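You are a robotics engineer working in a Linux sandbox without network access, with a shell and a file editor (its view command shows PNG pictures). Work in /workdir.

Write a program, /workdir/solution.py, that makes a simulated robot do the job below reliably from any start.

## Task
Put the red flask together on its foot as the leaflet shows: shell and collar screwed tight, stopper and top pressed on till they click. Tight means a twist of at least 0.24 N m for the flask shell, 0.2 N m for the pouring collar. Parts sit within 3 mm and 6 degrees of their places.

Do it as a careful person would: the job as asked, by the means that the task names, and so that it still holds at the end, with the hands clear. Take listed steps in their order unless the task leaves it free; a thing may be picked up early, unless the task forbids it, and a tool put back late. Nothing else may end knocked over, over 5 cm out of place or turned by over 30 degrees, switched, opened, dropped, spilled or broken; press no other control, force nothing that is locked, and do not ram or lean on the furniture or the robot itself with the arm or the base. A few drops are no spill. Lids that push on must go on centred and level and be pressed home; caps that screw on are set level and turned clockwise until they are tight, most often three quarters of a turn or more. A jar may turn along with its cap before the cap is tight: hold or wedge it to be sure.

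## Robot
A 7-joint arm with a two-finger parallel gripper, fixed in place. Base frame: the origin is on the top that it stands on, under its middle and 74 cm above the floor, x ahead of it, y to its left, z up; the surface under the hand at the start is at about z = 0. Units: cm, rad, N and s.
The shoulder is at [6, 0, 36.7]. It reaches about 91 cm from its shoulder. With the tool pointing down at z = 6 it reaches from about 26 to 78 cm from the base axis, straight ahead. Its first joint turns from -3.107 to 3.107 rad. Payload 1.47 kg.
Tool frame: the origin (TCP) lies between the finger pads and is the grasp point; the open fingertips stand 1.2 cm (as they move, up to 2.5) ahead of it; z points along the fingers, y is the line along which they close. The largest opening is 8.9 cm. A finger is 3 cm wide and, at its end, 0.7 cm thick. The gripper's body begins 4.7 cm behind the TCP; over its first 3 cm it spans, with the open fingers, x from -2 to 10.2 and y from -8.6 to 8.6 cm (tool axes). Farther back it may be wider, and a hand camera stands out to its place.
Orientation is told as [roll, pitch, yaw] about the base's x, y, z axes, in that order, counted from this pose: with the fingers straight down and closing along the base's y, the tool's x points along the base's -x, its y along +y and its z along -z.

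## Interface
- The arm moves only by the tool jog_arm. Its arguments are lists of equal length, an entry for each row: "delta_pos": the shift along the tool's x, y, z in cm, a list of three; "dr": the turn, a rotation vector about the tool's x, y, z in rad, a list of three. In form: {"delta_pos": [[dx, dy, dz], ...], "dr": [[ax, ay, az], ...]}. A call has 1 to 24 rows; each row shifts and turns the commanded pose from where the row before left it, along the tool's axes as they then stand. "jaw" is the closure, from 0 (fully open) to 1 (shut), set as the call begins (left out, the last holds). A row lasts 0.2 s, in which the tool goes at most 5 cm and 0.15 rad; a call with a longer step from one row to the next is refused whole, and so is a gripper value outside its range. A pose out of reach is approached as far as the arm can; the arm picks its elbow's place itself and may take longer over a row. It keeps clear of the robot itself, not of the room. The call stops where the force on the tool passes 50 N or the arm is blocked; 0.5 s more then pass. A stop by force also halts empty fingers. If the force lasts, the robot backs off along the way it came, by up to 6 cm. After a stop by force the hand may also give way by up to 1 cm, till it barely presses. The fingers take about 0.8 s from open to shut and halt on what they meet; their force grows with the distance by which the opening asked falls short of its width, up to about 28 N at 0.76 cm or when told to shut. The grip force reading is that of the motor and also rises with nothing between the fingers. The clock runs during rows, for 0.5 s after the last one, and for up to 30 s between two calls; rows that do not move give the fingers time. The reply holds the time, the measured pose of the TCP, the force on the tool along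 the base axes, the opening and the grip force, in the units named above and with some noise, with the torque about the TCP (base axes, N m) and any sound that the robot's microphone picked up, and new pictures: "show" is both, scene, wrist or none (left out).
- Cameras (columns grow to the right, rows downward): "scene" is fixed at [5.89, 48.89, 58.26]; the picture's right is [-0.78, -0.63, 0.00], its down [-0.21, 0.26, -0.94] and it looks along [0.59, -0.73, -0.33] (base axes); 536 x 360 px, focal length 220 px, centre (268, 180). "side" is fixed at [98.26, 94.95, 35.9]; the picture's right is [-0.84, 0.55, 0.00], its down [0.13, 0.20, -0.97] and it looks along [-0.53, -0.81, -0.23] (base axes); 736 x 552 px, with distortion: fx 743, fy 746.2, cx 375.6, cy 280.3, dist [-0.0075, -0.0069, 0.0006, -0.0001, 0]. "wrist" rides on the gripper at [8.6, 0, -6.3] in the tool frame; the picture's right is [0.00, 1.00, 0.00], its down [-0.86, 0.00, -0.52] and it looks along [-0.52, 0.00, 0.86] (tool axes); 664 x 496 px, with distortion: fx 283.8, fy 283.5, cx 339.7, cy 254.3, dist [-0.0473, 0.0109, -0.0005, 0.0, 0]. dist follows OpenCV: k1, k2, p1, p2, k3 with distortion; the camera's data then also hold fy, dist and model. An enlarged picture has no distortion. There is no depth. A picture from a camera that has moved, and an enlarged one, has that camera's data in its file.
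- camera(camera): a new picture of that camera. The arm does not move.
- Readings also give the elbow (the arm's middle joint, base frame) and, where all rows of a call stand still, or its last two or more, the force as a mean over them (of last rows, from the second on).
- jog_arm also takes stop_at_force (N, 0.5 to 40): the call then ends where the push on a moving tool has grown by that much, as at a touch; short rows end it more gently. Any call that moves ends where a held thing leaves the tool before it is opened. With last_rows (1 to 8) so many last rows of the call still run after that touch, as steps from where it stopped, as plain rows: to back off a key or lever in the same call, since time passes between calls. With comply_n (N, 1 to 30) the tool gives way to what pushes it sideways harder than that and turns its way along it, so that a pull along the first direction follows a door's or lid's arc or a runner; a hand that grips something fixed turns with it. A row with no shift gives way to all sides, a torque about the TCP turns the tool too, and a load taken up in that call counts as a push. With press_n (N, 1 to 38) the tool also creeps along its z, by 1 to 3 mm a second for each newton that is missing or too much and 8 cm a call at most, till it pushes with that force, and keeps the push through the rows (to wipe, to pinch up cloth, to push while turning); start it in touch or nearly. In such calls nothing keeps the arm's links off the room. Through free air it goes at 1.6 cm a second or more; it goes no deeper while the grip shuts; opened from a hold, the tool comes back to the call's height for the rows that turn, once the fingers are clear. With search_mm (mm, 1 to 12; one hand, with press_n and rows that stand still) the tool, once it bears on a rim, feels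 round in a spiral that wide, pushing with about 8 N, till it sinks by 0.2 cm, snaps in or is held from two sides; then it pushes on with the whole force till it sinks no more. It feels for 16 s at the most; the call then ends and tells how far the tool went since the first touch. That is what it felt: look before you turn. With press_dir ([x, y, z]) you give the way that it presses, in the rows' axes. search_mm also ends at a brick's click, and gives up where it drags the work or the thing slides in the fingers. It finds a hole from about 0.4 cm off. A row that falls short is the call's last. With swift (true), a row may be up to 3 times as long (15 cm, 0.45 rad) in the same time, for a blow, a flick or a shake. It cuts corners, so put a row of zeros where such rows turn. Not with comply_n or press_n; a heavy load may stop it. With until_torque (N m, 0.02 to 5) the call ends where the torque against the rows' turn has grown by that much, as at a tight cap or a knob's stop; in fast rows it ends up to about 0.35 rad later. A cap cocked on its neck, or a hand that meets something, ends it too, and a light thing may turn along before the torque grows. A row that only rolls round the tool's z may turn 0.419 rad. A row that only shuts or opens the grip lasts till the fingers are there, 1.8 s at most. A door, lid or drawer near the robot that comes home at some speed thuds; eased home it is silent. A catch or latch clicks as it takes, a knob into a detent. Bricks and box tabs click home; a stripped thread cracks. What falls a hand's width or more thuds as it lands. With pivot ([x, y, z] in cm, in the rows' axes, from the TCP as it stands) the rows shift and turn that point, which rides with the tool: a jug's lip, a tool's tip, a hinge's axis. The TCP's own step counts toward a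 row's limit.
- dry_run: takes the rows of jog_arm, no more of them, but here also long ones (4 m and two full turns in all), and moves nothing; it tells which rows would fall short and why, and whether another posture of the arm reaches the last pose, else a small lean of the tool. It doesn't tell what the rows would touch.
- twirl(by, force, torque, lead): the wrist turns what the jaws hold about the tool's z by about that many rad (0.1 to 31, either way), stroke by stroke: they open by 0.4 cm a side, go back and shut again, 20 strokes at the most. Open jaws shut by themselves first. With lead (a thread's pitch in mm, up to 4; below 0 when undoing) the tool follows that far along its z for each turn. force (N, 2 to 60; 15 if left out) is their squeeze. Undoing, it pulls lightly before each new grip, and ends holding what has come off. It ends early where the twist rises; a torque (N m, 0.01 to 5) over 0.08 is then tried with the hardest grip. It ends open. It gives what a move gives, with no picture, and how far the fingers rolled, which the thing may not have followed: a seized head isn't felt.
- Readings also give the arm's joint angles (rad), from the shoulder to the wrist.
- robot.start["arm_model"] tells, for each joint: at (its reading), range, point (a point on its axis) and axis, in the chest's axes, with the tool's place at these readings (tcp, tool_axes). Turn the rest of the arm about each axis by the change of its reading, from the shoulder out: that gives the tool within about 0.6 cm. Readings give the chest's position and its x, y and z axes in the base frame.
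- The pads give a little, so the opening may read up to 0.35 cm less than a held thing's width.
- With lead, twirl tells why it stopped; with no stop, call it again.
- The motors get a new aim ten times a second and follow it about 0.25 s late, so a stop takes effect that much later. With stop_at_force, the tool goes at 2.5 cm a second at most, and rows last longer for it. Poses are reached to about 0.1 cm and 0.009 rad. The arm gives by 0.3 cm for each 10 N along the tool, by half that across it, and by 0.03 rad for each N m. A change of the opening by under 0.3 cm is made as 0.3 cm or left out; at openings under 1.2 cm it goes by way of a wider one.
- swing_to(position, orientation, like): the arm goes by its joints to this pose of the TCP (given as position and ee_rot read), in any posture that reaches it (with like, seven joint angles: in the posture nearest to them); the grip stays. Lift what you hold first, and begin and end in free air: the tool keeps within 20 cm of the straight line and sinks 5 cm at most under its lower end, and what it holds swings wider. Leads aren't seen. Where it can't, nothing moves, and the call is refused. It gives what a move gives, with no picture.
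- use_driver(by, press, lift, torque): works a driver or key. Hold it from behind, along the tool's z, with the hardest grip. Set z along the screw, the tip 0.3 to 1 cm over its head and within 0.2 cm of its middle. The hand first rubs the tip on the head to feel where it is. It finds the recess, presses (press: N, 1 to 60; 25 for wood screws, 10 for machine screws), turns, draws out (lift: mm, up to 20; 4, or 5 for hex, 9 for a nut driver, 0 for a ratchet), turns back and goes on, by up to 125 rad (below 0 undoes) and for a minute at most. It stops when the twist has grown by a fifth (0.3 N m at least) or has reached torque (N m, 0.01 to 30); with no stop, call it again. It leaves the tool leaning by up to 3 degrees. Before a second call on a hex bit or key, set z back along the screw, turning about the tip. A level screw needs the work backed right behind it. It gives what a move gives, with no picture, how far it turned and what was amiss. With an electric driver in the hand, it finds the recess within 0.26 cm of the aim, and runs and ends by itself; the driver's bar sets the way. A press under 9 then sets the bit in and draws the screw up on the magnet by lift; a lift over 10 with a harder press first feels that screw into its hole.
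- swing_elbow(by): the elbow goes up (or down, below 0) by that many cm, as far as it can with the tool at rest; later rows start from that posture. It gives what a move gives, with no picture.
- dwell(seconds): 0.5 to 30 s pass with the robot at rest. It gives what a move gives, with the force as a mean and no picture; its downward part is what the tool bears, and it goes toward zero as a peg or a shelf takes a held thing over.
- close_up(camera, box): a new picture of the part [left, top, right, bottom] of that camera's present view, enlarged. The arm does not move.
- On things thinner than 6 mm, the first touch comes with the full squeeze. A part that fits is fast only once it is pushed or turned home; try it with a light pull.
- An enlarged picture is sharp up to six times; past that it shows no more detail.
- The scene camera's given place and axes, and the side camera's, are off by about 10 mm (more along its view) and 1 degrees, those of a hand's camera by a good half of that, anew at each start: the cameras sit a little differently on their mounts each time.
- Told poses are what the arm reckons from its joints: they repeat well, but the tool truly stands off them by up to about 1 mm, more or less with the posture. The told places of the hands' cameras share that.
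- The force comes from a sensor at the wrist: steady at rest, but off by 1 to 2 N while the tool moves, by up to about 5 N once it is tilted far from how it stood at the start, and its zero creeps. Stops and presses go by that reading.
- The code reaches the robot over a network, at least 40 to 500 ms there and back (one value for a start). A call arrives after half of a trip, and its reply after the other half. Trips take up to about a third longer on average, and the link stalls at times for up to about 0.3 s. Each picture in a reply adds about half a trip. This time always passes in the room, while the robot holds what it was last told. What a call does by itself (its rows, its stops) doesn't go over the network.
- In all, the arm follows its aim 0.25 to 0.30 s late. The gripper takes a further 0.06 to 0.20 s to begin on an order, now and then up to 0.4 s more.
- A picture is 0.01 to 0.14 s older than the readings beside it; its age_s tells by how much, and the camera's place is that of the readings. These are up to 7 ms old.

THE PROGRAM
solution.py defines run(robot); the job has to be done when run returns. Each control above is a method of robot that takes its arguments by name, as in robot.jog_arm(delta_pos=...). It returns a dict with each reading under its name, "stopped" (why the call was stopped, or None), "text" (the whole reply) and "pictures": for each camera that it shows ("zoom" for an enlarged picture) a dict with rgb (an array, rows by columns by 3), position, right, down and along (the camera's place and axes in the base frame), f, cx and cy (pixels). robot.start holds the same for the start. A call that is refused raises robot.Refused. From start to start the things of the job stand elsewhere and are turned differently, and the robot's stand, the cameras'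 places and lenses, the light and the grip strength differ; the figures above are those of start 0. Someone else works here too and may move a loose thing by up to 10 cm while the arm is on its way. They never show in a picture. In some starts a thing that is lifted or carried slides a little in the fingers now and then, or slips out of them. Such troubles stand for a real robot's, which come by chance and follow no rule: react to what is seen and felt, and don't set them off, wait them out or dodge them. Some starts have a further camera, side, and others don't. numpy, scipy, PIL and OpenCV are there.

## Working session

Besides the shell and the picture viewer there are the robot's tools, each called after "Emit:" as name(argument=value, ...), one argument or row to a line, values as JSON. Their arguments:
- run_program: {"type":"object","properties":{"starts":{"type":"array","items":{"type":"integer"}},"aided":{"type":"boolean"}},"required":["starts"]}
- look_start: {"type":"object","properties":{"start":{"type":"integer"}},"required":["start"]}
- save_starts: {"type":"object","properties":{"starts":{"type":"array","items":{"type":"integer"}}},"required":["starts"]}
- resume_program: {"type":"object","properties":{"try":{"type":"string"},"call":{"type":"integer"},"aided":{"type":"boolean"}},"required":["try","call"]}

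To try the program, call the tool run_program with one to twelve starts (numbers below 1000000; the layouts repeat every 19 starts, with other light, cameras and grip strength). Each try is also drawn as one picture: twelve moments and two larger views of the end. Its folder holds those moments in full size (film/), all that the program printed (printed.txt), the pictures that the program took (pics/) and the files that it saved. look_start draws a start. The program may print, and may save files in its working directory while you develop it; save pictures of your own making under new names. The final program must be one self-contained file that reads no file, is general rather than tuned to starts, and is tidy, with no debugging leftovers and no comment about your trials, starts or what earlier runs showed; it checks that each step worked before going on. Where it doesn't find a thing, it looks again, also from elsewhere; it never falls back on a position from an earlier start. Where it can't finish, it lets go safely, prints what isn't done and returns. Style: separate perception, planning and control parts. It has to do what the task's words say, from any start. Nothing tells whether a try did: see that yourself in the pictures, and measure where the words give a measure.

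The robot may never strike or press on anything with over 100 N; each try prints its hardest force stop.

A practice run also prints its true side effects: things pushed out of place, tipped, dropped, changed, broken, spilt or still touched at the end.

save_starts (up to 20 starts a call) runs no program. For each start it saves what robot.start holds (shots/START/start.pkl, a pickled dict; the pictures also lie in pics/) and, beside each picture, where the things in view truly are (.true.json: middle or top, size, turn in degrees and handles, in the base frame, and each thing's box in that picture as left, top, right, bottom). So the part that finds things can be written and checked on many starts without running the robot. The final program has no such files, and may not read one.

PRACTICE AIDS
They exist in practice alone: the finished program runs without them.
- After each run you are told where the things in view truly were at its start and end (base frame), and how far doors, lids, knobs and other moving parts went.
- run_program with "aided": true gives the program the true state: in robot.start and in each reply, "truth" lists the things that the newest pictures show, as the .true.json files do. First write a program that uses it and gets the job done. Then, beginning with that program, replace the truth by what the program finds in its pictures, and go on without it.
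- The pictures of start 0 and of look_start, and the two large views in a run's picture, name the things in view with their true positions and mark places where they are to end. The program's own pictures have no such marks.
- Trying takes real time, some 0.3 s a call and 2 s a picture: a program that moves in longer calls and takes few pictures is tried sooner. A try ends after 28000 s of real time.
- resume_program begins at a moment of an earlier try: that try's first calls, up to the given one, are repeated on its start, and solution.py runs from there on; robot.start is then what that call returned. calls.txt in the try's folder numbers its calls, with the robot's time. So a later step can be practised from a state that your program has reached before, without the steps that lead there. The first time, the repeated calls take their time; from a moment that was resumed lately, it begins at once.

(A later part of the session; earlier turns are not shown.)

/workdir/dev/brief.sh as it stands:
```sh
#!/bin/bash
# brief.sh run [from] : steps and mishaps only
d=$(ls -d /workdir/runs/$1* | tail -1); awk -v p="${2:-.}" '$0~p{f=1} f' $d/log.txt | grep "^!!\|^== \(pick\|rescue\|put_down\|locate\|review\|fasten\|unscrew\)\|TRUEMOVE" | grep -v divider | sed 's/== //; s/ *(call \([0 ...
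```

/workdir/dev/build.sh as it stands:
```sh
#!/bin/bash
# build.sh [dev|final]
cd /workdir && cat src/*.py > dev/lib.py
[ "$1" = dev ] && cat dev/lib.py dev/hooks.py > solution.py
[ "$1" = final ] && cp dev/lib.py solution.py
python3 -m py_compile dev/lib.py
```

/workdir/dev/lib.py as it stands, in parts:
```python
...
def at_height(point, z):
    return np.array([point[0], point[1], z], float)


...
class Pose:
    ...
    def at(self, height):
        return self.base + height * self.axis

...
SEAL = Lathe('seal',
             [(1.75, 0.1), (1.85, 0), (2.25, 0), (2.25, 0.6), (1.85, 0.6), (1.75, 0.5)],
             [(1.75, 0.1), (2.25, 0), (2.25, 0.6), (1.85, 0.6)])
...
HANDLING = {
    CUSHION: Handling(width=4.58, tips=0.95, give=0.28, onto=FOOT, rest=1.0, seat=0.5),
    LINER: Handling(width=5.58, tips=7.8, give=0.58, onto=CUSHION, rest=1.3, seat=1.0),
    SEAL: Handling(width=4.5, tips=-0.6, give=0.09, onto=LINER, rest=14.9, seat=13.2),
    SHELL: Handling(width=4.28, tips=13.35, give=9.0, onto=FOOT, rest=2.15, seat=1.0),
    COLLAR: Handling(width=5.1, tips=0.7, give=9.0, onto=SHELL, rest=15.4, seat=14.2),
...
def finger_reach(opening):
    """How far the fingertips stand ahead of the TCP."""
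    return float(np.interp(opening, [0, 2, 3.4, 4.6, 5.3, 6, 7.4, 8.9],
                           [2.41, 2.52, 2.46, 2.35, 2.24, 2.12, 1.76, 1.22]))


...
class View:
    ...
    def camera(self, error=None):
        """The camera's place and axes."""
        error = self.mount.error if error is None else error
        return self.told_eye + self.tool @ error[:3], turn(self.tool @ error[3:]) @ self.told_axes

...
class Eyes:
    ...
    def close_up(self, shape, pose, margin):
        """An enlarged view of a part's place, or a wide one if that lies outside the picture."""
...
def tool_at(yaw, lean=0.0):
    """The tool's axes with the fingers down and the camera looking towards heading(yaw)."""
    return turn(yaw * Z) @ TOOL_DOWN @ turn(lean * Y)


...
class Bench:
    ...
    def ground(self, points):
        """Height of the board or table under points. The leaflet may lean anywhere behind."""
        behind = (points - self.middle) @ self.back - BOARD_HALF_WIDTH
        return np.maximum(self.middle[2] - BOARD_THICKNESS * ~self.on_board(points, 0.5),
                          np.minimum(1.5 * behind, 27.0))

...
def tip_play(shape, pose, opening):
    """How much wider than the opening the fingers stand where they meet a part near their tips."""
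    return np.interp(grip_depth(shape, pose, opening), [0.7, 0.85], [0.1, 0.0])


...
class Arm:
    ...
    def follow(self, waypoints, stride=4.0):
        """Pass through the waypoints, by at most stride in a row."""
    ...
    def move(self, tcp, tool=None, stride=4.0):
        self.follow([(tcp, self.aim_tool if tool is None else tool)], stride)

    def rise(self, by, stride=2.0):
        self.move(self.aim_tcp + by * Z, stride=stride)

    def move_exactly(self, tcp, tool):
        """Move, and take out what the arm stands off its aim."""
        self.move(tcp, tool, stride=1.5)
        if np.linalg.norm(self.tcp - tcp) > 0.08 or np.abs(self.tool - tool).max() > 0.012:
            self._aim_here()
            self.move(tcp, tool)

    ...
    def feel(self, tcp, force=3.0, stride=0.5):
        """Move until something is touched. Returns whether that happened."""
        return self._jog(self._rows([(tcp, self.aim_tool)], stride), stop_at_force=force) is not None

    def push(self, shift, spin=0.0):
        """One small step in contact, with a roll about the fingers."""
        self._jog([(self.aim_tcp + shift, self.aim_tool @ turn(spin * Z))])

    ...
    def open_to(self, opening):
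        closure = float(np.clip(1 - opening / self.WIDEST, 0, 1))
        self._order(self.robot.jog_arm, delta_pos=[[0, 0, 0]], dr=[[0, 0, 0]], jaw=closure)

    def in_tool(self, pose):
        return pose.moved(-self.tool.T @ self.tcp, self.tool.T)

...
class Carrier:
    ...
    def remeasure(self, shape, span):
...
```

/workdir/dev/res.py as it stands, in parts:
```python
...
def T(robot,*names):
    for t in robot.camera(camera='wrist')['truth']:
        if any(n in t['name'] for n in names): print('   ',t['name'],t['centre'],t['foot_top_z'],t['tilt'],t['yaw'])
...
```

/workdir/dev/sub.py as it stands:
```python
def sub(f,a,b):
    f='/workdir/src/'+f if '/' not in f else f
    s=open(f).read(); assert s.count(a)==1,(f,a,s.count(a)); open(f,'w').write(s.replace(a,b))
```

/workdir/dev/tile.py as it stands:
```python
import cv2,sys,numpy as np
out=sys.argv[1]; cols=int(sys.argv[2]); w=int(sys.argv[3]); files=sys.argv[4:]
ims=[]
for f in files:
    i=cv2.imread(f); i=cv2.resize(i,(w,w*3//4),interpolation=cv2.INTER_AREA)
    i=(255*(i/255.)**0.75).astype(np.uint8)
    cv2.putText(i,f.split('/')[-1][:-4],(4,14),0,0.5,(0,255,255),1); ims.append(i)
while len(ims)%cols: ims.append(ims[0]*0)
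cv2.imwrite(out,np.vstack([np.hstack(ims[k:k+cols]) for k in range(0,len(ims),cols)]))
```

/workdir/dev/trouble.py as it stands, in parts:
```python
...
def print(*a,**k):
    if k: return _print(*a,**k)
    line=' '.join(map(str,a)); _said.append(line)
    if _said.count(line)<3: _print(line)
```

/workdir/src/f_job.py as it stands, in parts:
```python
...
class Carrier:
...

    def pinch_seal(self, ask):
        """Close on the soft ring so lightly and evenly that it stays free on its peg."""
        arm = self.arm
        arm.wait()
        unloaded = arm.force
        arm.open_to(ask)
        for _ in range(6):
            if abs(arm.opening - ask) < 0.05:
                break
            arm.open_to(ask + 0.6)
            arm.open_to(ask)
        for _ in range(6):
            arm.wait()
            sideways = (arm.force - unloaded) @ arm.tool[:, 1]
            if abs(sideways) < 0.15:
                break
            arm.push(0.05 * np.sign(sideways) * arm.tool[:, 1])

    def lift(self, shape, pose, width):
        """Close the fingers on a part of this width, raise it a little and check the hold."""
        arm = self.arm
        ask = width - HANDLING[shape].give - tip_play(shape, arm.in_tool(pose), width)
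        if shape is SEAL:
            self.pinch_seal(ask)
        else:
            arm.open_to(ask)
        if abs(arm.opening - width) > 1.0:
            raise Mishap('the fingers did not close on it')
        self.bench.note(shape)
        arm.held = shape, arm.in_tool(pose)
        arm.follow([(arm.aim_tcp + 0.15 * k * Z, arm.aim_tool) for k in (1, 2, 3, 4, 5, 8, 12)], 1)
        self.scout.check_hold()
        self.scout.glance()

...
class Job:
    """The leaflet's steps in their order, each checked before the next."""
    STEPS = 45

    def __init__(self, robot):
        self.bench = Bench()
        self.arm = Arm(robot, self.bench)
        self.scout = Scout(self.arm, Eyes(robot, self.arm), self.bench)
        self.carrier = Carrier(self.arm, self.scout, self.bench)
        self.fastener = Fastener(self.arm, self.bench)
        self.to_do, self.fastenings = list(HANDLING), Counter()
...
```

Emit:
resume_program(
  try="037_start5",
  call=253,
  aided=true,
)

```text
start 5: the program ran to its end; ended at 531 s after 119 calls; force stops 0; side effects: none; picture: runs/039_start5/film.png
truly, at the start (base frame, cm): rubber cushion middle [54.0, 25.2, 3.3], turned -135.0 degrees; glass liner middle [44.4, -1.3, 9.3], turned -135.0 degrees; neck seal middle [60.7, 31.3, 3.7], turned -135.0 degrees; flask shell middle [36.6, -9.1, 9.8], turned -135.0 degrees; pouring collar middle [35.6, 7.6, 3.7], turned -135.0 degrees; flask stopper middle [29.2, 1.2, 4.2], turned -135.0 degrees; flask top middle [63.9, 21.0, 4.8], turned -135.0 degrees
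truly, at the end (base frame, cm): glass liner middle [48.9, 11.8, 10.2], turned -89.0 degrees; neck seal middle [58.3, 26.1, 2.7], turned -135.0 degrees; flask shell middle [36.6, -9.1, 9.8], turned -135.0 degrees; pouring collar middle [35.6, 7.6, 3.7], turned -135.0 degrees; flask stopper middle [29.2, 1.2, 4.2], turned -135.0 degrees; flask top middle [63.9, 21.0, 4.8], turned -135.0 degrees; flask foot middle [49.0, 11.8, 3.5], turned -135.0 degrees; flask board middle [49.0, 11.8, 1.8], turned -135.0 degrees; flask leaflet middle [84.9, 11.0, 13.3], turned -133.0 degrees
[48.99653193 11.68313618  2.43      ]
ask 4.3 0.0 True 4.69 -0.1 | 4.38 1.4 [0.31 0.56 0.8 ] 4.79
    4.38 1.0
   up 4.38 0.9
    neck seal [57.8, 26.4, 4.5] [4.1, 4.8] 0 -135.0
ask 4.25 0 True 4.7 0.0 | 4.3 1.7 [0.03 0.59 0.57] 4.8
    4.3 2.0
   up 4.23 0.0
    neck seal [57.8, 26.3, 2.7] [2.4, 3.0] 0 -135.0
ask 4.2 0 True 4.7 0.2 | 4.3 1.6 [-1.17  0.8   1.34] 4.76
    4.23 0.4
   up 4.2 0.1
    neck seal [57.7, 26.2, 2.7] [2.4, 3.0] 0 -135.0
ask 4.1 0 True 4.69 0.1 | 4.17 1.5 [-0.83  0.66  1.52] 4.81
    4.17 1.3
   up 4.13 0.1
    neck seal [57.8, 26.2, 2.7] [2.4, 3.0] 0 -135.0
ask 4.0 0 True 4.7 0.2 | 4.03 1.8 [-0.39  0.94  1.59] 4.82
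    4.09 1.5
   up 3.99 0.1
    neck seal [57.9, 26.2, 2.7] [2.4, 3.0] 0 -135.0
ask 4.3 -0.1 True 4.7 0.0 | 4.27 1.4 [-2.19  0.61  4.46] 4.81
    4.27 1.2
   up 4.3 1.4
    neck seal [58.0, 26.2, 4.0] [3.7, 4.3] 0 -135.0
ask 4.2 -0.1 True 4.7 0.1 | 4.17 1.4 [-0.94  0.31  3.23] 4.8
    4.17 1.6
   up 4.09 0.1
    neck seal [58.1, 26.2, 2.7] [2.4, 3.0] 0 -135.0
ask 4.0 -0.1 True 4.71 0.2 | 4.03 2.0 [-1.08  0.25  3.52] 4.8
    4.03 1.7
   up 3.95 0.0
    neck seal [58.2, 26.2, 2.7] [2.4, 3.0] 0 -135.0
ask 4.3 0.05 True 4.7 -0.1 | 4.3 1.6 [-0.61  0.53  1.04] 4.76
    4.3 0.9
   up 4.23 0.0
    neck seal [58.2, 26.1, 2.7] [2.4, 3.0] 0 -135.0
ask 4.2 0.05 True 4.7 0.1 | 4.2 1.5 [-0.64  0.71  1.07] 4.82
    4.2 1.2
   up 4.17 0.1
    neck seal [58.3, 26.1, 2.7] [2.4, 3.0] 0 -135.0
```

```bash
cd /workdir && for d in runs/0[12]*_start* runs/03[0-3]*_start*; do [ -f $d/log.txt ] || continue; grep -q DROPS $d/log.txt && continue; n=$(grep -c "left the tool" $d/log.txt); m=$(grep "^!!" $d/log.txt | cut -c1-70 | sort | uniq -c | tr '\n' ';'); c=$(grep -c . $d/log.txt); [ "$n$m" != 0 ] && echo $d lines $c left $n $m; done; ls runs | cut -c1-3 | uniq -c | tr '\n' ' '
```

```text
runs/018_start3 lines 99 left 0 1 !! install Stuck('the cushion could not be fitted');
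runs/019_start3 lines 129 left 0 1 !! install Stuck('the liner could not be fitted');
runs/023_start3 lines 188 left 1 1 !! fasten Mishap('it slipped out of the fingers'); 4 !! fasten Mishap('the fingers found nothing to press'); 1 !! install Stuck('the seal could not be fitted');
runs/024_start3 lines 320 left 1
runs/025_start38 lines 136 left 0 1 !! install Stuck('the seal is not seen on the flask'); 1 !! set_on Stuck('the seal is not seen on the flask');
runs/025_start39 lines 354 left 1 1 !! pick Mishap('it is not seen in the fingers');
runs/025_start40 lines 355 left 1 1 !! pick Mishap('it is no longer where it was');
runs/025_start41 lines 355 left 1 1 !! pick Mishap('it is no longer where it was');
runs/025_start42 lines 327 left 2
runs/025_start43 lines 154 left 0 1 !! install Stuck('the seal is not seen on the flask'); 1 !! pick Mishap('it is no longer where it was'); 1 !! set_on Stuck('the seal is not seen on the flask');
runs/025_start44 lines 340 left 1 1 !! pick Mishap('it is no longer where it was');
runs/025_start45 lines 330 left 1
runs/025_start46 lines 42 left 0 1 !! find Stuck('the liner was not found'); 1 !! survey Stuck('the liner was not found');
runs/025_start47 lines 348 left 1 1 !! pick Mishap('the fingers did not close on it');
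runs/025_start48 lines 165 left 0 1 !! install Stuck('the liner could not be fitted'); 5 !! pick Mishap('it is no longer where it was');
runs/025_start49 lines 117 left 0 1 !! find Stuck('the liner was not found'); 1 !! install Stuck('the liner was not found'); 1 !! pick Stuck('the liner was not found'); 1 !! set_on Mishap('it is not seen in the fingers');
runs/029_start14 lines 555 left 3 1 !! pick Mishap('it is no longer where it was'); 1 !! put_down Mishap('it slipped out of the fingers'); 1 !! raise_up Mishap('it is no longer where it was'); 1 !! set_on Mishap('it is not seen in the fingers'); 1 !! set_on Mishap('it slipped out of the fingers');
runs/029_start38 lines 372 left 1
runs/029_start43 lines 391 left 1 1 !! pick Mishap('it is no longer where it was');
runs/029_start48 lines 427 left 2 1 !! set_on Mishap('it slipped out of the fingers');
runs/030_start100 lines 401 left 2
runs/030_start101 lines 383 left 1
runs/030_start102 lines 382 left 1
runs/030_start103 lines 391 left 1
runs/030_start104 lines 414 left 1 1 !! pick Mishap('it is no longer where it was');
runs/030_start105 lines 399 left 1 1 !! pick Mishap('it is no longer where it was');
runs/030_start106 lines 390 left 2
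runs/030_start107 lines 406 left 2 1 !! set_on Mishap('it slipped out of the fingers');
runs/030_start108 lines 439 left 2 1 !! pick Mishap('it is no longer where it was'); 1 !! set_on Mishap('it is not seen in the fingers');
runs/030_start16 lines 568 left 3 1 !! pick Mishap('it is no longer where it was'); 2 !! set_on Mishap('it is not seen in the fingers');
runs/030_start46 lines 384 left 1
runs/030_start49 lines 381 left 1
runs/032_start16 lines 65 left 1
runs/033_start16 lines 73 left 1
      1 002       1 003       1 004       1 005       1 006       1 007       1 008       1 009       1 010       1 011       1 012       1 013       6 014       3 015      12 016       8 017       1 018       1 019       1 020       1 021       1 022       1 023       1 024      12 025       1 026       1 027       1 028       4 029      12 030       1 031       1 032       1 033       6 034       4 035       4 036       6 037       1 038       1 039 
```

```bash
cd /workdir && for s in 025_start39 025_start42 025_start49 029_start14 029_start48 030_start100 030_start106 030_start107 030_start108 030_start16; do echo "--- $s"; awk '/^== (pick|set_on|fasten|raise_up|put_down)/{cur=$2" "$3} /left the tool/{print cur": "substr($0,1,150)} /^!!/{print cur": "$0}' runs/$s/log.txt | grep -v "fasten" | cut -c1-170; done
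```

```text
--- 025_start39
pick collar: !! pick Mishap('it is not seen in the fingers')
--- 025_start42
--- 025_start49
set_on liner: !! set_on Mishap('it is not seen in the fingers')
pick liner: !! find Stuck('the liner was not found')
pick liner: !! pick Stuck('the liner was not found')
pick liner: !! install Stuck('the liner was not found')
--- 029_start14
set_on cushion: 50 jog_a n=10 t=79.8 p=[50.79,16.51,9.28] e=[0.005,0.0,-0.801] F=[-0.4,0.3,0.5] Tz=-0.01 w=4.4 g=0.1 j7=-1.883 stopped in row 8: the held thing left t
set_on cushion: !! set_on Mishap('it slipped out of the fingers')
pick cushion: !! pick Mishap('it is no longer where it was')
raise_up cushion: !! raise_up Mishap('it is no longer where it was')
set_on cushion: !! set_on Mishap('it is not seen in the fingers')
put_down (call: 178 jog_a n=10 t=382.4 p=[49.26,13.14,9.2] e=[0.004,-0.009,-0.805] F=[-0.3,-0.8,0.2] Tz=0.01 w=4.4 g=0.0 j7=-1.953 stopped in row 1: the held thing le
put_down (call: !! put_down Mishap('it slipped out of the fingers')
--- 029_start48
set_on shell: 163 jog_a n=22 t=192.5 p=[45.83,4.33,20.39] e=[0.007,-0.003,-0.805] F=[0.0,-0.2,-0.1] Tz=0.01 w=1.48 g=2.0 j7=-2.244 stopped in row 7: the held thing 
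set_on shell: !! set_on Mishap('it slipped out of the fingers')
--- 030_start100
pick cushion: 65 jog_a jaw=0.52 n=1 t=113.7 p=[53.89,25.29,5.63] e=[0.0,0.002,-0.784] F=[0.0,0.1,0.0] Tz=0.0 w=4.33 g=1.6 j7=-1.813 stopped in row 1: the held thing
--- 030_start106
--- 030_start107
set_on shell: 152 jog_a n=24 t=183.4 p=[33.03,-12.6,20.38] e=[0.002,-0.002,-0.785] F=[-0.4,0.3,0.6] Tz=-0.01 w=0.0 g=21.3 j7=-2.779 stopped in row 1: the held thing
set_on shell: !! set_on Mishap('it slipped out of the fingers')
--- 030_start108
pick cushion: !! pick Mishap('it is no longer where it was')
set_on cushion: !! set_on Mishap('it is not seen in the fingers')
--- 030_start16
pick cushion: !! pick Mishap('it is no longer where it was')
set_on seal: !! set_on Mishap('it is not seen in the fingers')
set_on seal: !! set_on Mishap('it is not seen in the fingers')
```

```bash
cd /workdir && cat > /tmp/exp1.py <<'E'
def experiment(job,robot):
    arm=job.arm; b=job.bench; yaw=arm.yaw
    for lean,ask in ((0,4.3),(0,3.8),(0.5,4.35),(0.5,4.2),(0.5,4.0),(0.8,4.35),(0.8,4.2),(0.8,4.0),(-0.5,4.35),(-0.5,4.2),(-0.5,4.0)):
        arm.open_to(5.5)
        pose=job.carrier.remeasure(SEAL,0.8)
        tool=tool_at(yaw,lean)
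        corners=np.array([[x,0,finger_reach(4.4)] for x in (-1.5,1.5)])@tool.T
        low=corners[corners[:,2].argmin()] if lean else corners.mean(0)
        tcp=pose.base-low
        arm.move(at_height(arm.aim_tcp,arm.aim_tcp[2]+1.0))
        arm.move_exactly(tcp+1.5*Z,tool)
        arm.open_to(5.0)
        t=arm.feel(arm.aim_tcp-2.0*Z,force=1.5,stride=0.2); z=arm.tcp[2]-tcp[2]; f=arm.force[2]
        arm.open_to(ask); print('lean',lean,'ask',ask,t,round(z,2),f,'|',arm.opening,arm.squeeze,arm.force,arm.tcp[2])
        job.scout.eyes.close_up(SEAL,pose,0.7)
        arm.follow([(arm.aim_tcp + 0.15 * k * Z, arm.aim_tool) for k in (1, 2, 3, 4, 5, 8, 12)], 1)
        print('   up',arm.opening,arm.squeeze); T(robot,'seal')
        arm.rise(-1.0,stride=0.5)
E
python3 dev/res.py 037_start5 253 /tmp/exp1.py
```

```text
(no output)
```

Emit:
resume_program(
  try="037_start5",
  call=253,
  aided=true,
)

```text
start 5: the program ran to its end; ended at 544 s after 129 calls; force stops 0; side effects: none; picture: runs/040_start5/film.png
truly, at the start (base frame, cm): rubber cushion middle [54.0, 25.2, 3.3], turned -135.0 degrees; glass liner middle [44.4, -1.3, 9.3], turned -135.0 degrees; neck seal middle [60.7, 31.3, 3.7], turned -135.0 degrees; flask shell middle [36.6, -9.1, 9.8], turned -135.0 degrees; pouring collar middle [35.6, 7.6, 3.7], turned -135.0 degrees; flask stopper middle [29.2, 1.2, 4.2], turned -135.0 degrees; flask top middle [63.9, 21.0, 4.8], turned -135.0 degrees
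truly, at the end (base frame, cm): rubber cushion middle [49.0, 11.8, 3.8], turned -135.0 degrees; glass liner middle [48.9, 11.8, 10.2], turned -89.0 degrees; neck seal middle [58.1, 26.4, 2.7], turned -135.0 degrees; flask shell middle [36.6, -9.1, 9.8], turned -135.0 degrees; pouring collar middle [35.6, 7.6, 3.7], turned -135.0 degrees; flask stopper middle [29.2, 1.2, 4.2], turned -135.0 degrees; flask top middle [64.0, 20.7, 4.8], turned -136.0 degrees; flask foot middle [49.0, 11.8, 3.5], turned -135.0 degrees; flask board middle [49.0, 11.8, 1.8], turned -135.0 degrees; flask leaflet middle [84.9, 11.0, 13.3], turned -133.0 degrees
lean 0 ask 4.3 True -0.12 0.1 | 4.3 1.0 [0.17 0.47 0.87] 4.78
   up 4.38 1.0
    neck seal [57.8, 26.4, 4.4] [4.1, 4.7] 0 -135.0
lean 0 ask 3.8 True -0.09 0.5 | 3.85 4.9 [0.07 0.27 1.67] 4.84
   up 3.81 0.0
    neck seal [57.9, 26.3, 2.7] [2.4, 3.0] 0 -135.0
lean 0.5 ask 4.35 True -0.17 0.7 | 4.41 0.3 [-0.22  0.65  0.89] 5.15
   up 4.41 0.0
    neck seal [58.0, 26.3, 2.7] [2.4, 3.0] 0 -134.0
lean 0.5 ask 4.2 True -0.11 0.2 | 4.23 0.4 [-0.29  0.39  1.52] 5.16
   up 4.2 0.1
    neck seal [58.1, 26.3, 2.7] [2.4, 3.0] 0 -135.0
lean 0.5 ask 4.0 True -0.12 0.1 | 4.03 0.7 [-0.45  0.29  1.88] 5.2
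   up 3.99 0.1
    neck seal [58.1, 26.4, 2.7] [2.4, 3.0] 0 -135.0
lean 0.8 ask 4.35 True 1.36 0.0 | 4.41 0.0 [-0.55  0.51 -0.14] 6.46
   up 4.41 0.0
    neck seal [58.1, 26.4, 2.7] [2.4, 3.0] 0 -135.0
lean 0.8 ask 4.2 True 1.19 -0.2 | 4.2 0.0 [-0.55  0.49 -0.16] 6.3
   up 4.2 0.0
    neck seal [58.1, 26.4, 2.7] [2.4, 3.0] 0 -135.0
lean 0.8 ask 4.0 True 1.15 0.0 | 3.99 0.1 [-0.68  0.59 -0.15] 6.26
   up 3.99 0.1
    neck seal [58.1, 26.4, 2.7] [2.4, 3.0] 0 -135.0
lean -0.5 ask 4.35 True 0.01 0.2 | 4.41 0.4 [-0.55  0.96  0.82] 5.26
   up 4.41 0.1
    neck seal [58.0, 26.4, 2.7] [2.4, 3.0] 0 -136.0
lean -0.5 ask 4.2 True -0.08 0.3 | 4.23 1.4 [0.13 0.83 1.09] 5.27
   up 4.2 0.0
    neck seal [58.1, 26.4, 2.7] [2.4, 3.0] 0 -135.0
lean -0.5 ask 4.0 True -0.07 0.5 | 4.03 1.9 [-0.69  0.63  1.36] 5.27
   up 3.99 0.0
    neck seal [58.1, 26.4, 2.7] [2.4, 3.0] 0 -135.0
```

```bash
cd /workdir && python3 dev/tile.py /tmp/t.png 2 800 $(ls runs/040_start5/pics/*zoom.png | sed -n '2p;4p;8p;10p')
```

```text
(no output)
```

View /tmp/t.png

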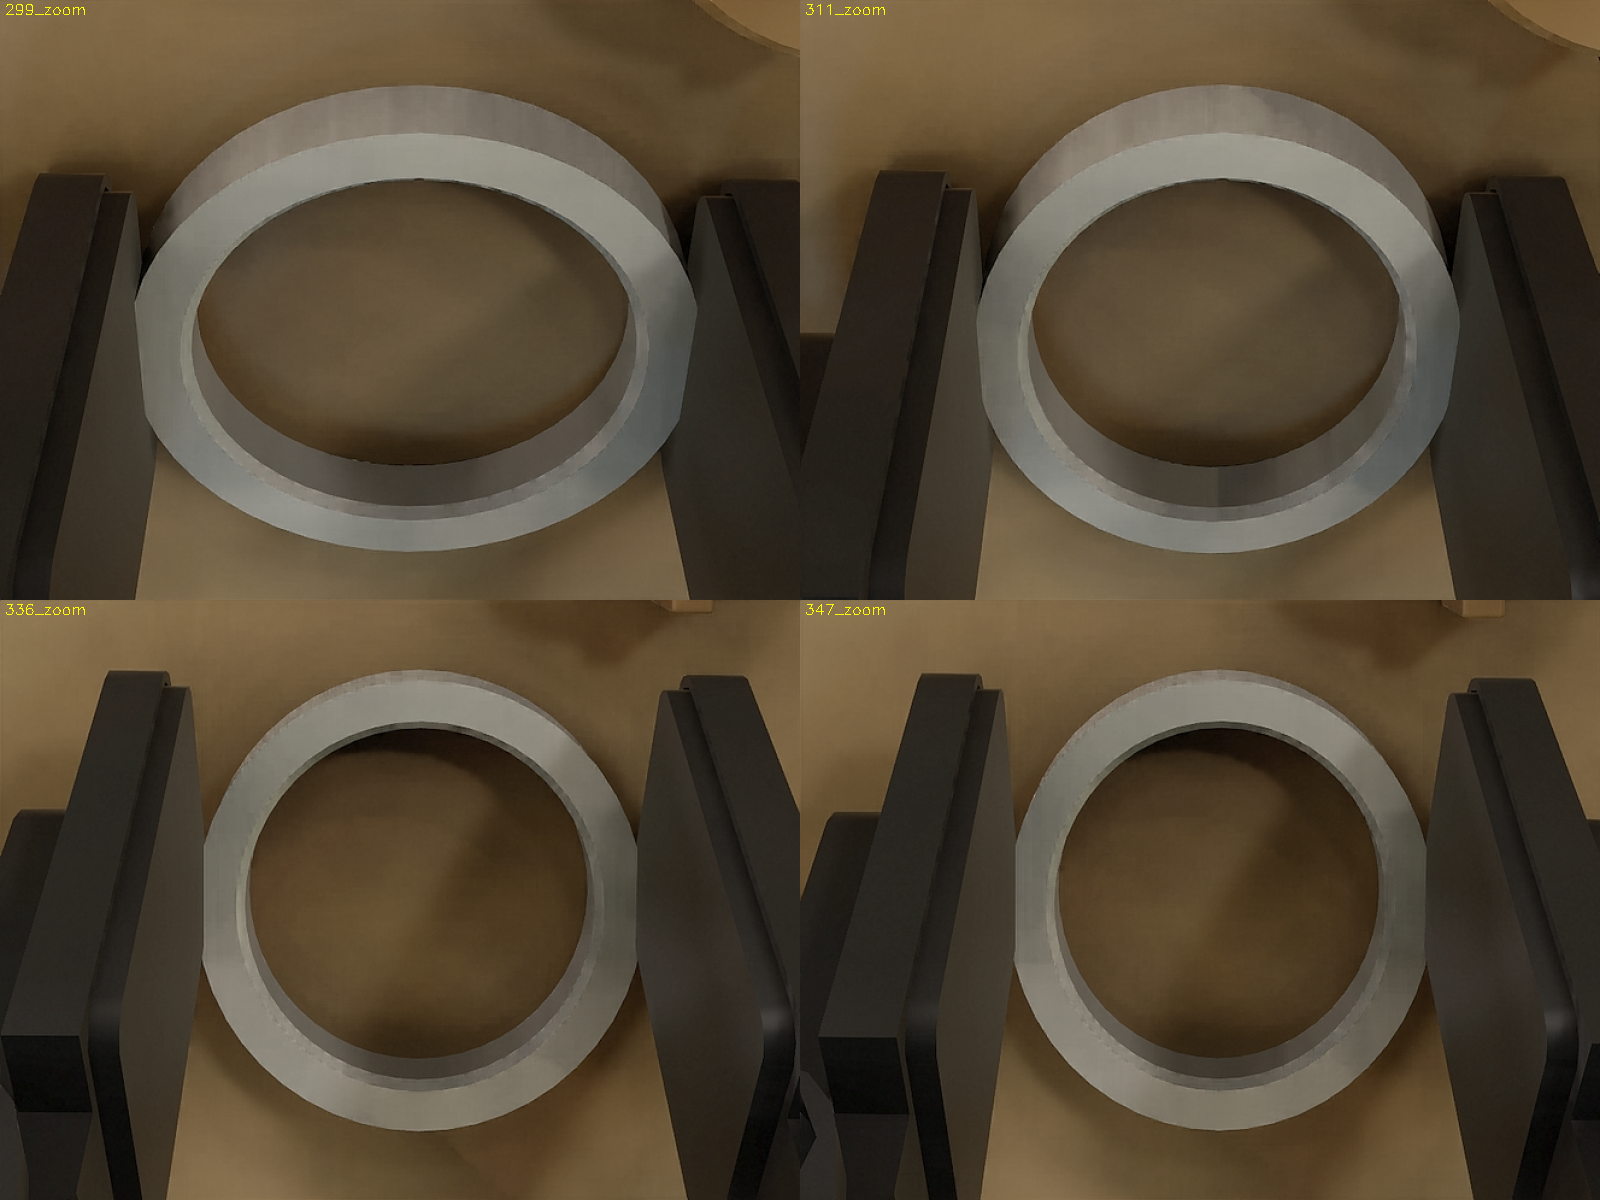

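```bash
cd /workdir && cat > /tmp/exp1.py <<'E'
def experiment(job,robot):
    arm=job.arm; b=job.bench; yaw=arm.yaw
    for rep in range(2):
     for up,ask in ((0,4.4),(0,4.35),(0,4.3),(-0.15,4.4),(-0.15,4.35),(-0.15,4.3),(-0.15,4.25),(-0.3,4.4),(-0.3,4.35),(-0.3,4.3),(-0.3,4.25),(-0.3,4.15)):
        arm.open_to(5.5)
        pose=job.carrier.remeasure(SEAL,0.8)
        tool=tool_at(yaw)
        tcp=pose.at(2.39)
        arm.move_exactly(tcp+0.3*Z,tool)
        arm.open_to(5.0)
        t=arm.feel(arm.aim_tcp-1.0*Z,force=1.5,stride=0.15); z=arm.tcp[2]-tcp[2]; f=arm.force[2]
        if up: arm.push(up*Z)
        arm.open_to(ask); s=f'up {up} ask {ask} | {arm.opening} {arm.squeeze} F {arm.force[2]} e {np.round(arm.tool[:2,2],3)}'
        arm.follow([(arm.aim_tcp + 0.15 * k * Z, arm.aim_tool) for k in (1, 2, 3, 4, 5, 8, 12)], 1)
        def h():
            return [t['centre'][2] for t in robot.camera(camera='wrist')['truth'] if 'seal' in t['name']][0]
        a=h(); s+=f' | {arm.opening} {arm.squeeze} '
        if a>3.5:
            p=arm.aim_tcp.copy()
            arm.follow([(p+8*Z,tool),(p+8*Z+[-1,-3,0],tool),(p+8*Z,tool),(p,tool)],2.0); c=h()
            s+=f'LIFTED {a-arm.tcp[2]:.2f} after carry {c-arm.tcp[2]:.2f} {arm.opening} {arm.squeeze}'
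        print(s)
        arm.move(at_height(arm.aim_tcp,tcp[2]+0.7),stride=0.5)
E
python3 dev/res.py 037_start5 253 /tmp/exp1.py
```

```text
(no output)
```

Emit:
resume_program(
  try="037_start5",
  call=253,
  aided=true,
)

```text
start 5: the program crashed; ended at 616 s after 191 calls; force stops 1, the hardest at 50 N; side effects: fk seal is still touched; picture: runs/041_start5/film.png
truly, at the start (base frame, cm): rubber cushion middle [54.0, 25.2, 3.3], turned -135.0 degrees; glass liner middle [44.4, -1.3, 9.3], turned -135.0 degrees; neck seal middle [60.7, 31.3, 3.7], turned -135.0 degrees; flask shell middle [36.6, -9.1, 9.8], turned -135.0 degrees; pouring collar middle [35.6, 7.6, 3.7], turned -135.0 degrees; flask stopper middle [29.2, 1.2, 4.2], turned -135.0 degrees; flask top middle [63.9, 21.0, 4.8], turned -135.0 degrees
truly, at the end (base frame, cm): glass liner middle [48.9, 11.8, 10.2], turned -89.0 degrees; neck seal middle [58.3, 25.9, 2.7], turned -135.0 degrees; flask shell middle [36.6, -9.0, 9.8], turned -135.0 degrees; pouring collar middle [35.6, 7.6, 3.7], turned -135.0 degrees; flask stopper middle [29.2, 1.2, 4.2], turned -135.0 degrees; flask top middle [63.9, 21.0, 4.8], turned -135.0 degrees; flask foot middle [49.1, 11.8, 3.5], turned -135.0 degrees; flask board middle [49.0, 11.8, 1.8], turned -135.0 degrees; flask leaflet middle [84.9, 11.0, 13.3], turned -133.0 degrees
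up 0 ask 4.4 | 4.41 0.5 F 0.59 e [-0.002  0.004] | 4.41 0.0 
up 0 ask 4.35 | 4.41 0.0 F 1.12 e [-0.002  0.002] | 4.41 0.1 
up 0 ask 4.3 | 4.3 0.6 F 0.86 e [-0.002  0.002] | 4.38 1.6 LIFTED -2.10 after carry -2.10 4.38 1.7
up -0.15 ask 4.4 | 4.38 0.4 F 3.28 e [0. 0.] | 4.38 0.5 LIFTED -2.10 after carry -2.10 4.38 0.7
up -0.15 ask 4.35 | 4.41 0.8 F 4.22 e [-0.    -0.002] | 4.41 0.1 
up -0.15 ask 4.3 | 4.38 1.5 F 4.48 e [0. 0.] | 4.38 1.1 LIFTED -2.18 after carry -2.08 4.38 1.3
up -0.15 ask 4.25 | 4.27 1.0 F 4.25 e [0. 0.] | 4.27 0.9 
up -0.3 ask 4.4 | 4.48 2.6 F 6.21 e [-0.    -0.002] | 4.41 0.1 
up -0.3 ask 4.35 | 4.41 1.3 F 5.92 e [-0.    -0.002] | 4.38 0.0 LIFTED -2.08 after carry -2.08 4.38 0.3
up -0.3 ask 4.3 | 4.38 0.6 F 7.05 e [-0.    -0.002] | 4.38 0.9 LIFTED -2.13 after carry -2.13 4.38 0.8
up -0.3 ask 4.25 | 4.3 2.2 F 6.89 e [-0.    -0.002] | 4.23 0.0 
up -0.3 ask 4.15 | 4.2 3.9 F 6.45 e [-0.    -0.002] | 4.03 0.0 
up 0 ask 4.4 | 4.38 0.0 F 0.85 e [-0.    -0.002] | 4.38 0.1 
up 0 ask 4.35 | 4.38 0.3 F 0.83 e [-0.002 -0.002] | 4.38 0.1 
up 0 ask 4.3 | 4.3 1.3 F 0.74 e [-0.    -0.002] | 4.23 0.1 
up -0.15 ask 4.4 | 4.41 0.2 F 3.67 e [0. 0.] | 4.41 0.1 
up -0.15 ask 4.35 | 4.38 0.5 F 3.35 e [-0.002 -0.002] | 4.38 0.8 LIFTED -2.07 after carry -2.07 4.38 0.5
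Traceback (most recent call last):
  File "solution.py", line 1804, in run
    try: _run(spy)
         ~~~~^^^^^
  File "solution.py", line 1845, in _run
    try: experiment(job,robot)
         ~~~~~~~~~~^^^^^^^^^^^
  File "solution.py", line 1826, in experiment
    arm.follow([(arm.aim_tcp + 0.15 * k * Z, arm.aim_tool) for k in (1, 2, 3, 4, 5, 8, 12)], 1)
    ~~~~~~~~~~^^^^^^^^^^^^^^^^^^^^^^^^^^^^^^^^^^^^^^^^^^^^^^^^^^^^^^^^^^^^^^^^^^^^^^^^^^^^^^^^^
  File "solution.py", line 1058, in follow
    raise Mishap(f'the arm did not get there ({stopped or "out of reach"})')
<run_path>.Mishap: the arm did not get there (stopped in row 7: the force on the tool passed its limit at 50 N (the readings are from after the stop); the commanded pose is now the measured one)
```

```bash
cd /workdir && tail -22 runs/041_start5/log.txt | cut -c1-260
```

```text
166 jog_a n=7 t=591.9 p=[58.61,25.92,6.35] e=[0.0,0.0,-1.572] F=[-0.6,0.5,-0.6] Tz=0.01 w=4.41 g=0.1 j7=-0.948
168 jog_a n=2 t=593.1 p=[58.57,25.92,5.48] e=[-0.002,0.0,-1.572] F=[-0.5,0.6,-0.7] Tz=0.01 w=4.41 g=0.0 j7=-0.944
169 jog_a jaw=0.38 n=1 t=594.0 p=[58.57,25.92,5.57] e=[-0.002,0.0,-1.572] F=[-0.6,0.7,-0.7] Tz=0.01 w=5.49 g=0.0 j7=-0.946
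   FIT@170 seal 0.73 ev 71 base [58.53, 25.93, 2.45] axis [0.001, 0.0, 1.0] moved [-0.0, -0.08, -0.02] err [0.03, -0.17, 0.05] tilt 0
171 jog_a n=1 t=595.3 p=[58.47,25.9,5.18] e=[-0.002,0.0,-1.572] F=[-0.5,0.7,-0.6] Tz=0.01 w=5.49 g=0.1 j7=-0.942
172 jog_a n=1 t=596.1 p=[58.58,26.03,5.08] e=[-0.002,0.0,-1.572] F=[-0.5,0.7,-0.7] Tz=0.01 w=5.49 g=0.1 j7=-0.942
173 jog_a jaw=0.44 n=1 t=597.1 p=[58.59,26.03,5.08] e=[-0.002,0.0,-1.572] F=[-0.6,0.6,-0.6] Tz=0.01 w=5.0 g=0.0 j7=-0.942
174 jog_a stop_at_force=1.5 n=7 t=598.7 p=[58.6,25.97,4.68] e=[0.0,0.0,-1.572] F=[-0.6,0.5,-0.3] Tz=0.01 w=5.0 g=0.1 j7=-0.941 TOUCH
175 jog_a n=1 t=599.5 p=[58.61,25.97,4.67] e=[0.0,0.0,-1.572] F=[-1.0,0.5,1.7] Tz=-0.01 w=5.0 g=0.6 j7=-0.941
176 jog_a jaw=0.51 n=1 t=600.7 p=[58.54,25.98,4.79] e=[-0.002,-0.002,-1.572] F=[-2.2,-0.1,4.5] Tz=0.01 w=4.38 g=0.5 j7=-0.939
177 jog_a n=7 t=602.7 p=[58.5,25.93,6.31] e=[-0.002,-0.002,-1.572] F=[-0.6,0.9,-0.7] Tz=0.01 w=4.38 g=0.8 j7=-0.944
179 jog_a n=12 t=605.9 p=[58.54,26.01,6.37] e=[0.005,0.002,-1.567] F=[-0.3,0.9,-0.4] Tz=0.02 w=4.38 g=0.5 j7=-0.944
181 jog_a n=2 t=607.0 p=[58.5,25.98,5.58] e=[0.003,0.002,-1.566] F=[-0.2,0.8,-0.4] Tz=0.02 w=4.38 g=0.7 j7=-0.942
182 jog_a jaw=0.38 n=1 t=608.0 p=[58.51,25.98,5.58] e=[0.003,0.002,-1.566] F=[-0.5,0.8,-0.6] Tz=0.01 w=5.53 g=0.0 j7=-0.942
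   FIT@183 seal 0.72 ev 69 base [58.56, 25.91, 2.43] axis [0.001, -0.0, 1.0] moved [-0.02, 0.03, 0.01] err [0.06, -0.19, 0.03] tilt 0
184 jog_a n=1 t=609.2 p=[58.54,25.98,5.14] e=[0.003,0.002,-1.566] F=[-0.5,1.0,-0.5] Tz=0.02 w=5.53 g=0.0 j7=-0.941
185 jog_a jaw=0.44 n=1 t=610.2 p=[58.53,25.98,5.13] e=[0.003,0.002,-1.566] F=[-0.4,1.0,-0.6] Tz=0.02 w=5.04 g=0.0 j7=-0.941
186 jog_a stop_at_force=1.5 n=7 t=611.9 p=[58.58,25.96,4.68] e=[0.003,0.002,-1.566] F=[-0.6,0.8,-0.6] Tz=0.01 w=5.04 g=0.7 j7=-0.941 TOUCH
187 jog_a n=1 t=612.6 p=[58.6,25.97,4.68] e=[0.003,0.002,-1.566] F=[-0.9,0.7,1.6] Tz=0.01 w=5.04 g=0.2 j7=-0.941
188 jog_a jaw=0.52 n=1 t=613.9 p=[58.55,26.02,4.77] e=[0.0,-0.001,-1.565] F=[-3.4,0.2,4.5] Tz=-0.01 w=4.38 g=1.9 j7=-0.941
189 jog_a n=7 t=615.6 p=[58.62,25.9,5.37] e=[0.002,0.002,-1.566] F=[-0.4,0.5,2.4] Tz=0.02 w=4.27 g=0.0 j7=-0.944 stops so far: 1, the hardest at 50 N stopped in row 7: the force on the tool passed its limit at 50 N (the readings are from after the stop); the c
cpu 7.086515287999999
```

```bash
cd /workdir && cat dev/sub.py && python3 - <<'E'
import sys; sys.path.insert(0,'dev')
from sub import sub
f='src/f_job.py'
sub(f,'''        ask = width - HANDLING[shape].give - tip_play(shape, arm.in_tool(pose), width)
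        if shape is SEAL:
            self.pinch_seal(ask)
        else:
            arm.open_to(ask)
''','''        play = tip_play(shape, arm.in_tool(pose), width)
        ask = width - HANDLING[shape].give - play
        if shape is not SEAL:
            arm.open_to(ask)
        elif play > 0.05 and shape in self.bench.loose:
            self.pinch_off_ground(ask)
        else:
            self.pinch_on_peg(ask)
''')
sub(f,'''    def pinch_seal(self, ask):
        """Close on the soft ring so lightly and evenly that it stays free on its peg."""''','''    def pinch_off_ground(self, ask):
        """Close on a ring that lies flat, with the fingertips brushing the ground."""
        arm = self.arm
        arm.open_to(ask + 0.7)
        arm.feel(arm.aim_tcp - 0.6 * Z, force=1.5, stride=0.15)
        arm.open_to(ask)

    def pinch_on_peg(self, ask):
        """Close on the soft ring so lightly and evenly that it stays free on its peg, or the neck."""''')
sub(f,'STEPS = 45','STEPS = 90')
E
python3 dev/res.py 037_start5 243
```

```text
def sub(f,a,b):
    f='/workdir/src/'+f if '/' not in f else f
    s=open(f).read(); assert s.count(a)==1,(f,a,s.count(a)); open(f,'w').write(s.replace(a,b))
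```

Emit:
resume_program(
  try="037_start5",
  call=243,
  aided=true,
)

```text
start 5: the program ran to its end; ended at 780 s after 203 calls; force stops 0; side effects: none; picture: runs/042_start5/film.png
truly, at the start (base frame, cm): rubber cushion middle [54.0, 25.2, 3.3], turned -135.0 degrees; glass liner middle [44.4, -1.3, 9.3], turned -135.0 degrees; neck seal middle [60.7, 31.3, 3.7], turned -135.0 degrees; flask shell middle [36.6, -9.1, 9.8], turned -135.0 degrees; pouring collar middle [35.6, 7.6, 3.7], turned -135.0 degrees; flask stopper middle [29.2, 1.2, 4.2], turned -135.0 degrees; flask top middle [63.9, 21.0, 4.8], turned -135.0 degrees
truly, at the end (base frame, cm): rubber cushion middle [49.0, 11.8, 3.8], turned -133.0 degrees; glass liner middle [49.0, 11.8, 10.2], turned -92.0 degrees; neck seal middle [49.0, 11.8, 15.9], turned -93.0 degrees; flask shell middle [49.0, 11.8, 10.8], turned -136.0 degrees; pouring collar middle [49.0, 11.8, 17.9], turned 180.0 degrees; flask stopper middle [49.0, 11.8, 19.1], turned -130.0 degrees; flask top middle [49.0, 11.8, 19.5], turned -135.0 degrees; flask foot middle [49.0, 11.8, 3.5], turned -137.0 degrees; flask board middle [49.0, 11.8, 1.8], turned -135.0 degrees; flask leaflet middle [84.9, 11.0, 13.3], turned -133.0 degrees
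assembled
```

```bash
cd /workdir && dev/brief.sh 042_start5 2>&1 | head -20; grep -n "pinch_off_ground" src/f_job.py; python3 dev/res.py 037_start0 162
```

```text
pick seal@0;fasten seal@21;pick shell@45;fasten shell@65;pick collar@86;fasten collar@110;pick stopper@129;fasten stopper@152;pick top@166;fasten top@187;

244:    def pinch_off_ground(self, ask):
277:            self.pinch_off_ground(ask)
```

Emit:
resume_program(
  try="037_start0",
  call=162,
  aided=true,
)

```text
start 0: the program ran to its end; ended at 797 s after 251 calls; force stops 0; side effects: none; picture: runs/043_start0/film.png
truly, at the start (base frame, cm): rubber cushion middle [54.0, 32.3, 3.3], turned -135.0 degrees; glass liner middle [44.4, 5.8, 9.3], turned -135.0 degrees; neck seal middle [60.7, 38.3, 3.7], turned -135.0 degrees; flask shell middle [36.6, -2.0, 9.8], turned -135.0 degrees; pouring collar middle [35.6, 14.6, 3.7], turned -135.0 degrees; flask stopper middle [29.2, 8.3, 4.2], turned -135.0 degrees; flask top middle [63.9, 28.1, 4.8], turned -135.0 degrees; flask foot middle [49.0, 18.9, 3.5], turned -135.0 degrees; flask board middle [49.0, 18.9, 1.8], turned -135.0 degrees
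truly, at the end (base frame, cm): rubber cushion middle [49.1, 18.9, 3.8], turned -91.0 degrees; glass liner middle [49.1, 18.9, 10.2], turned -71.0 degrees; neck seal middle [49.2, 18.9, 15.9], turned -95.0 degrees; flask shell middle [49.1, 18.9, 10.8], turned -135.0 degrees; pouring collar middle [49.1, 18.9, 17.9], turned -176.0 degrees; flask stopper middle [49.1, 18.9, 19.1], turned -130.0 degrees; flask top middle [49.1, 18.9, 19.5], turned -135.0 degrees; flask foot middle [49.1, 18.9, 3.5], turned -136.0 degrees; flask board middle [49.0, 18.9, 1.8], turned -135.0 degrees; flask leaflet middle [82.5, 15.0, 13.3], turned -136.0 degrees
The seal: it is not seen in the fingers; looking again.
assembled
```

```bash
cd /workdir && dev/build.sh final && cp solution.py dev/good_v2.py && python3 - <<'E'
import ast,re,collections
src=open('solution.py').read(); tree=ast.parse(src)
names=collections.Counter(re.findall(r'[A-Za-z_]\w*',src))
for n in ast.walk(tree):
    if isinstance(n,(ast.FunctionDef,ast.ClassDef)) and names[n.name]<2: print('unused def',n.name)
    if isinstance(n,(ast.Import,ast.ImportFrom)):
        for a in n.names:
            if names[a.asname or a.name]<2: print('unused import',a.name)
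    if isinstance(n,ast.Name) and isinstance(n.ctx,ast.Store) and names[n.id]<2: print('unused name',n.id)
    if isinstance(n,ast.Attribute) and isinstance(n.ctx,ast.Store) and names[n.attr]<2: print('unused attr',n.attr)
for f in ast.walk(tree):
    if isinstance(f,ast.FunctionDef):
        loads={x.id for x in ast.walk(f) if isinstance(x,ast.Name) and isinstance(x.ctx,ast.Load)}
        st={x.id for x in ast.walk(f) if isinstance(x,ast.Name) and isinstance(x.ctx,ast.Store)}|{a.arg for a in f.args.args}
        u=st-loads-{'_','self'}
        if u: print(f.name,'unused locals',u)
print(collections.Counter(len(l)//5*5 for l in src.split('\n') if len(l)>100))
E
```

```text
Counter({100: 24, 105: 12, 110: 5})
```

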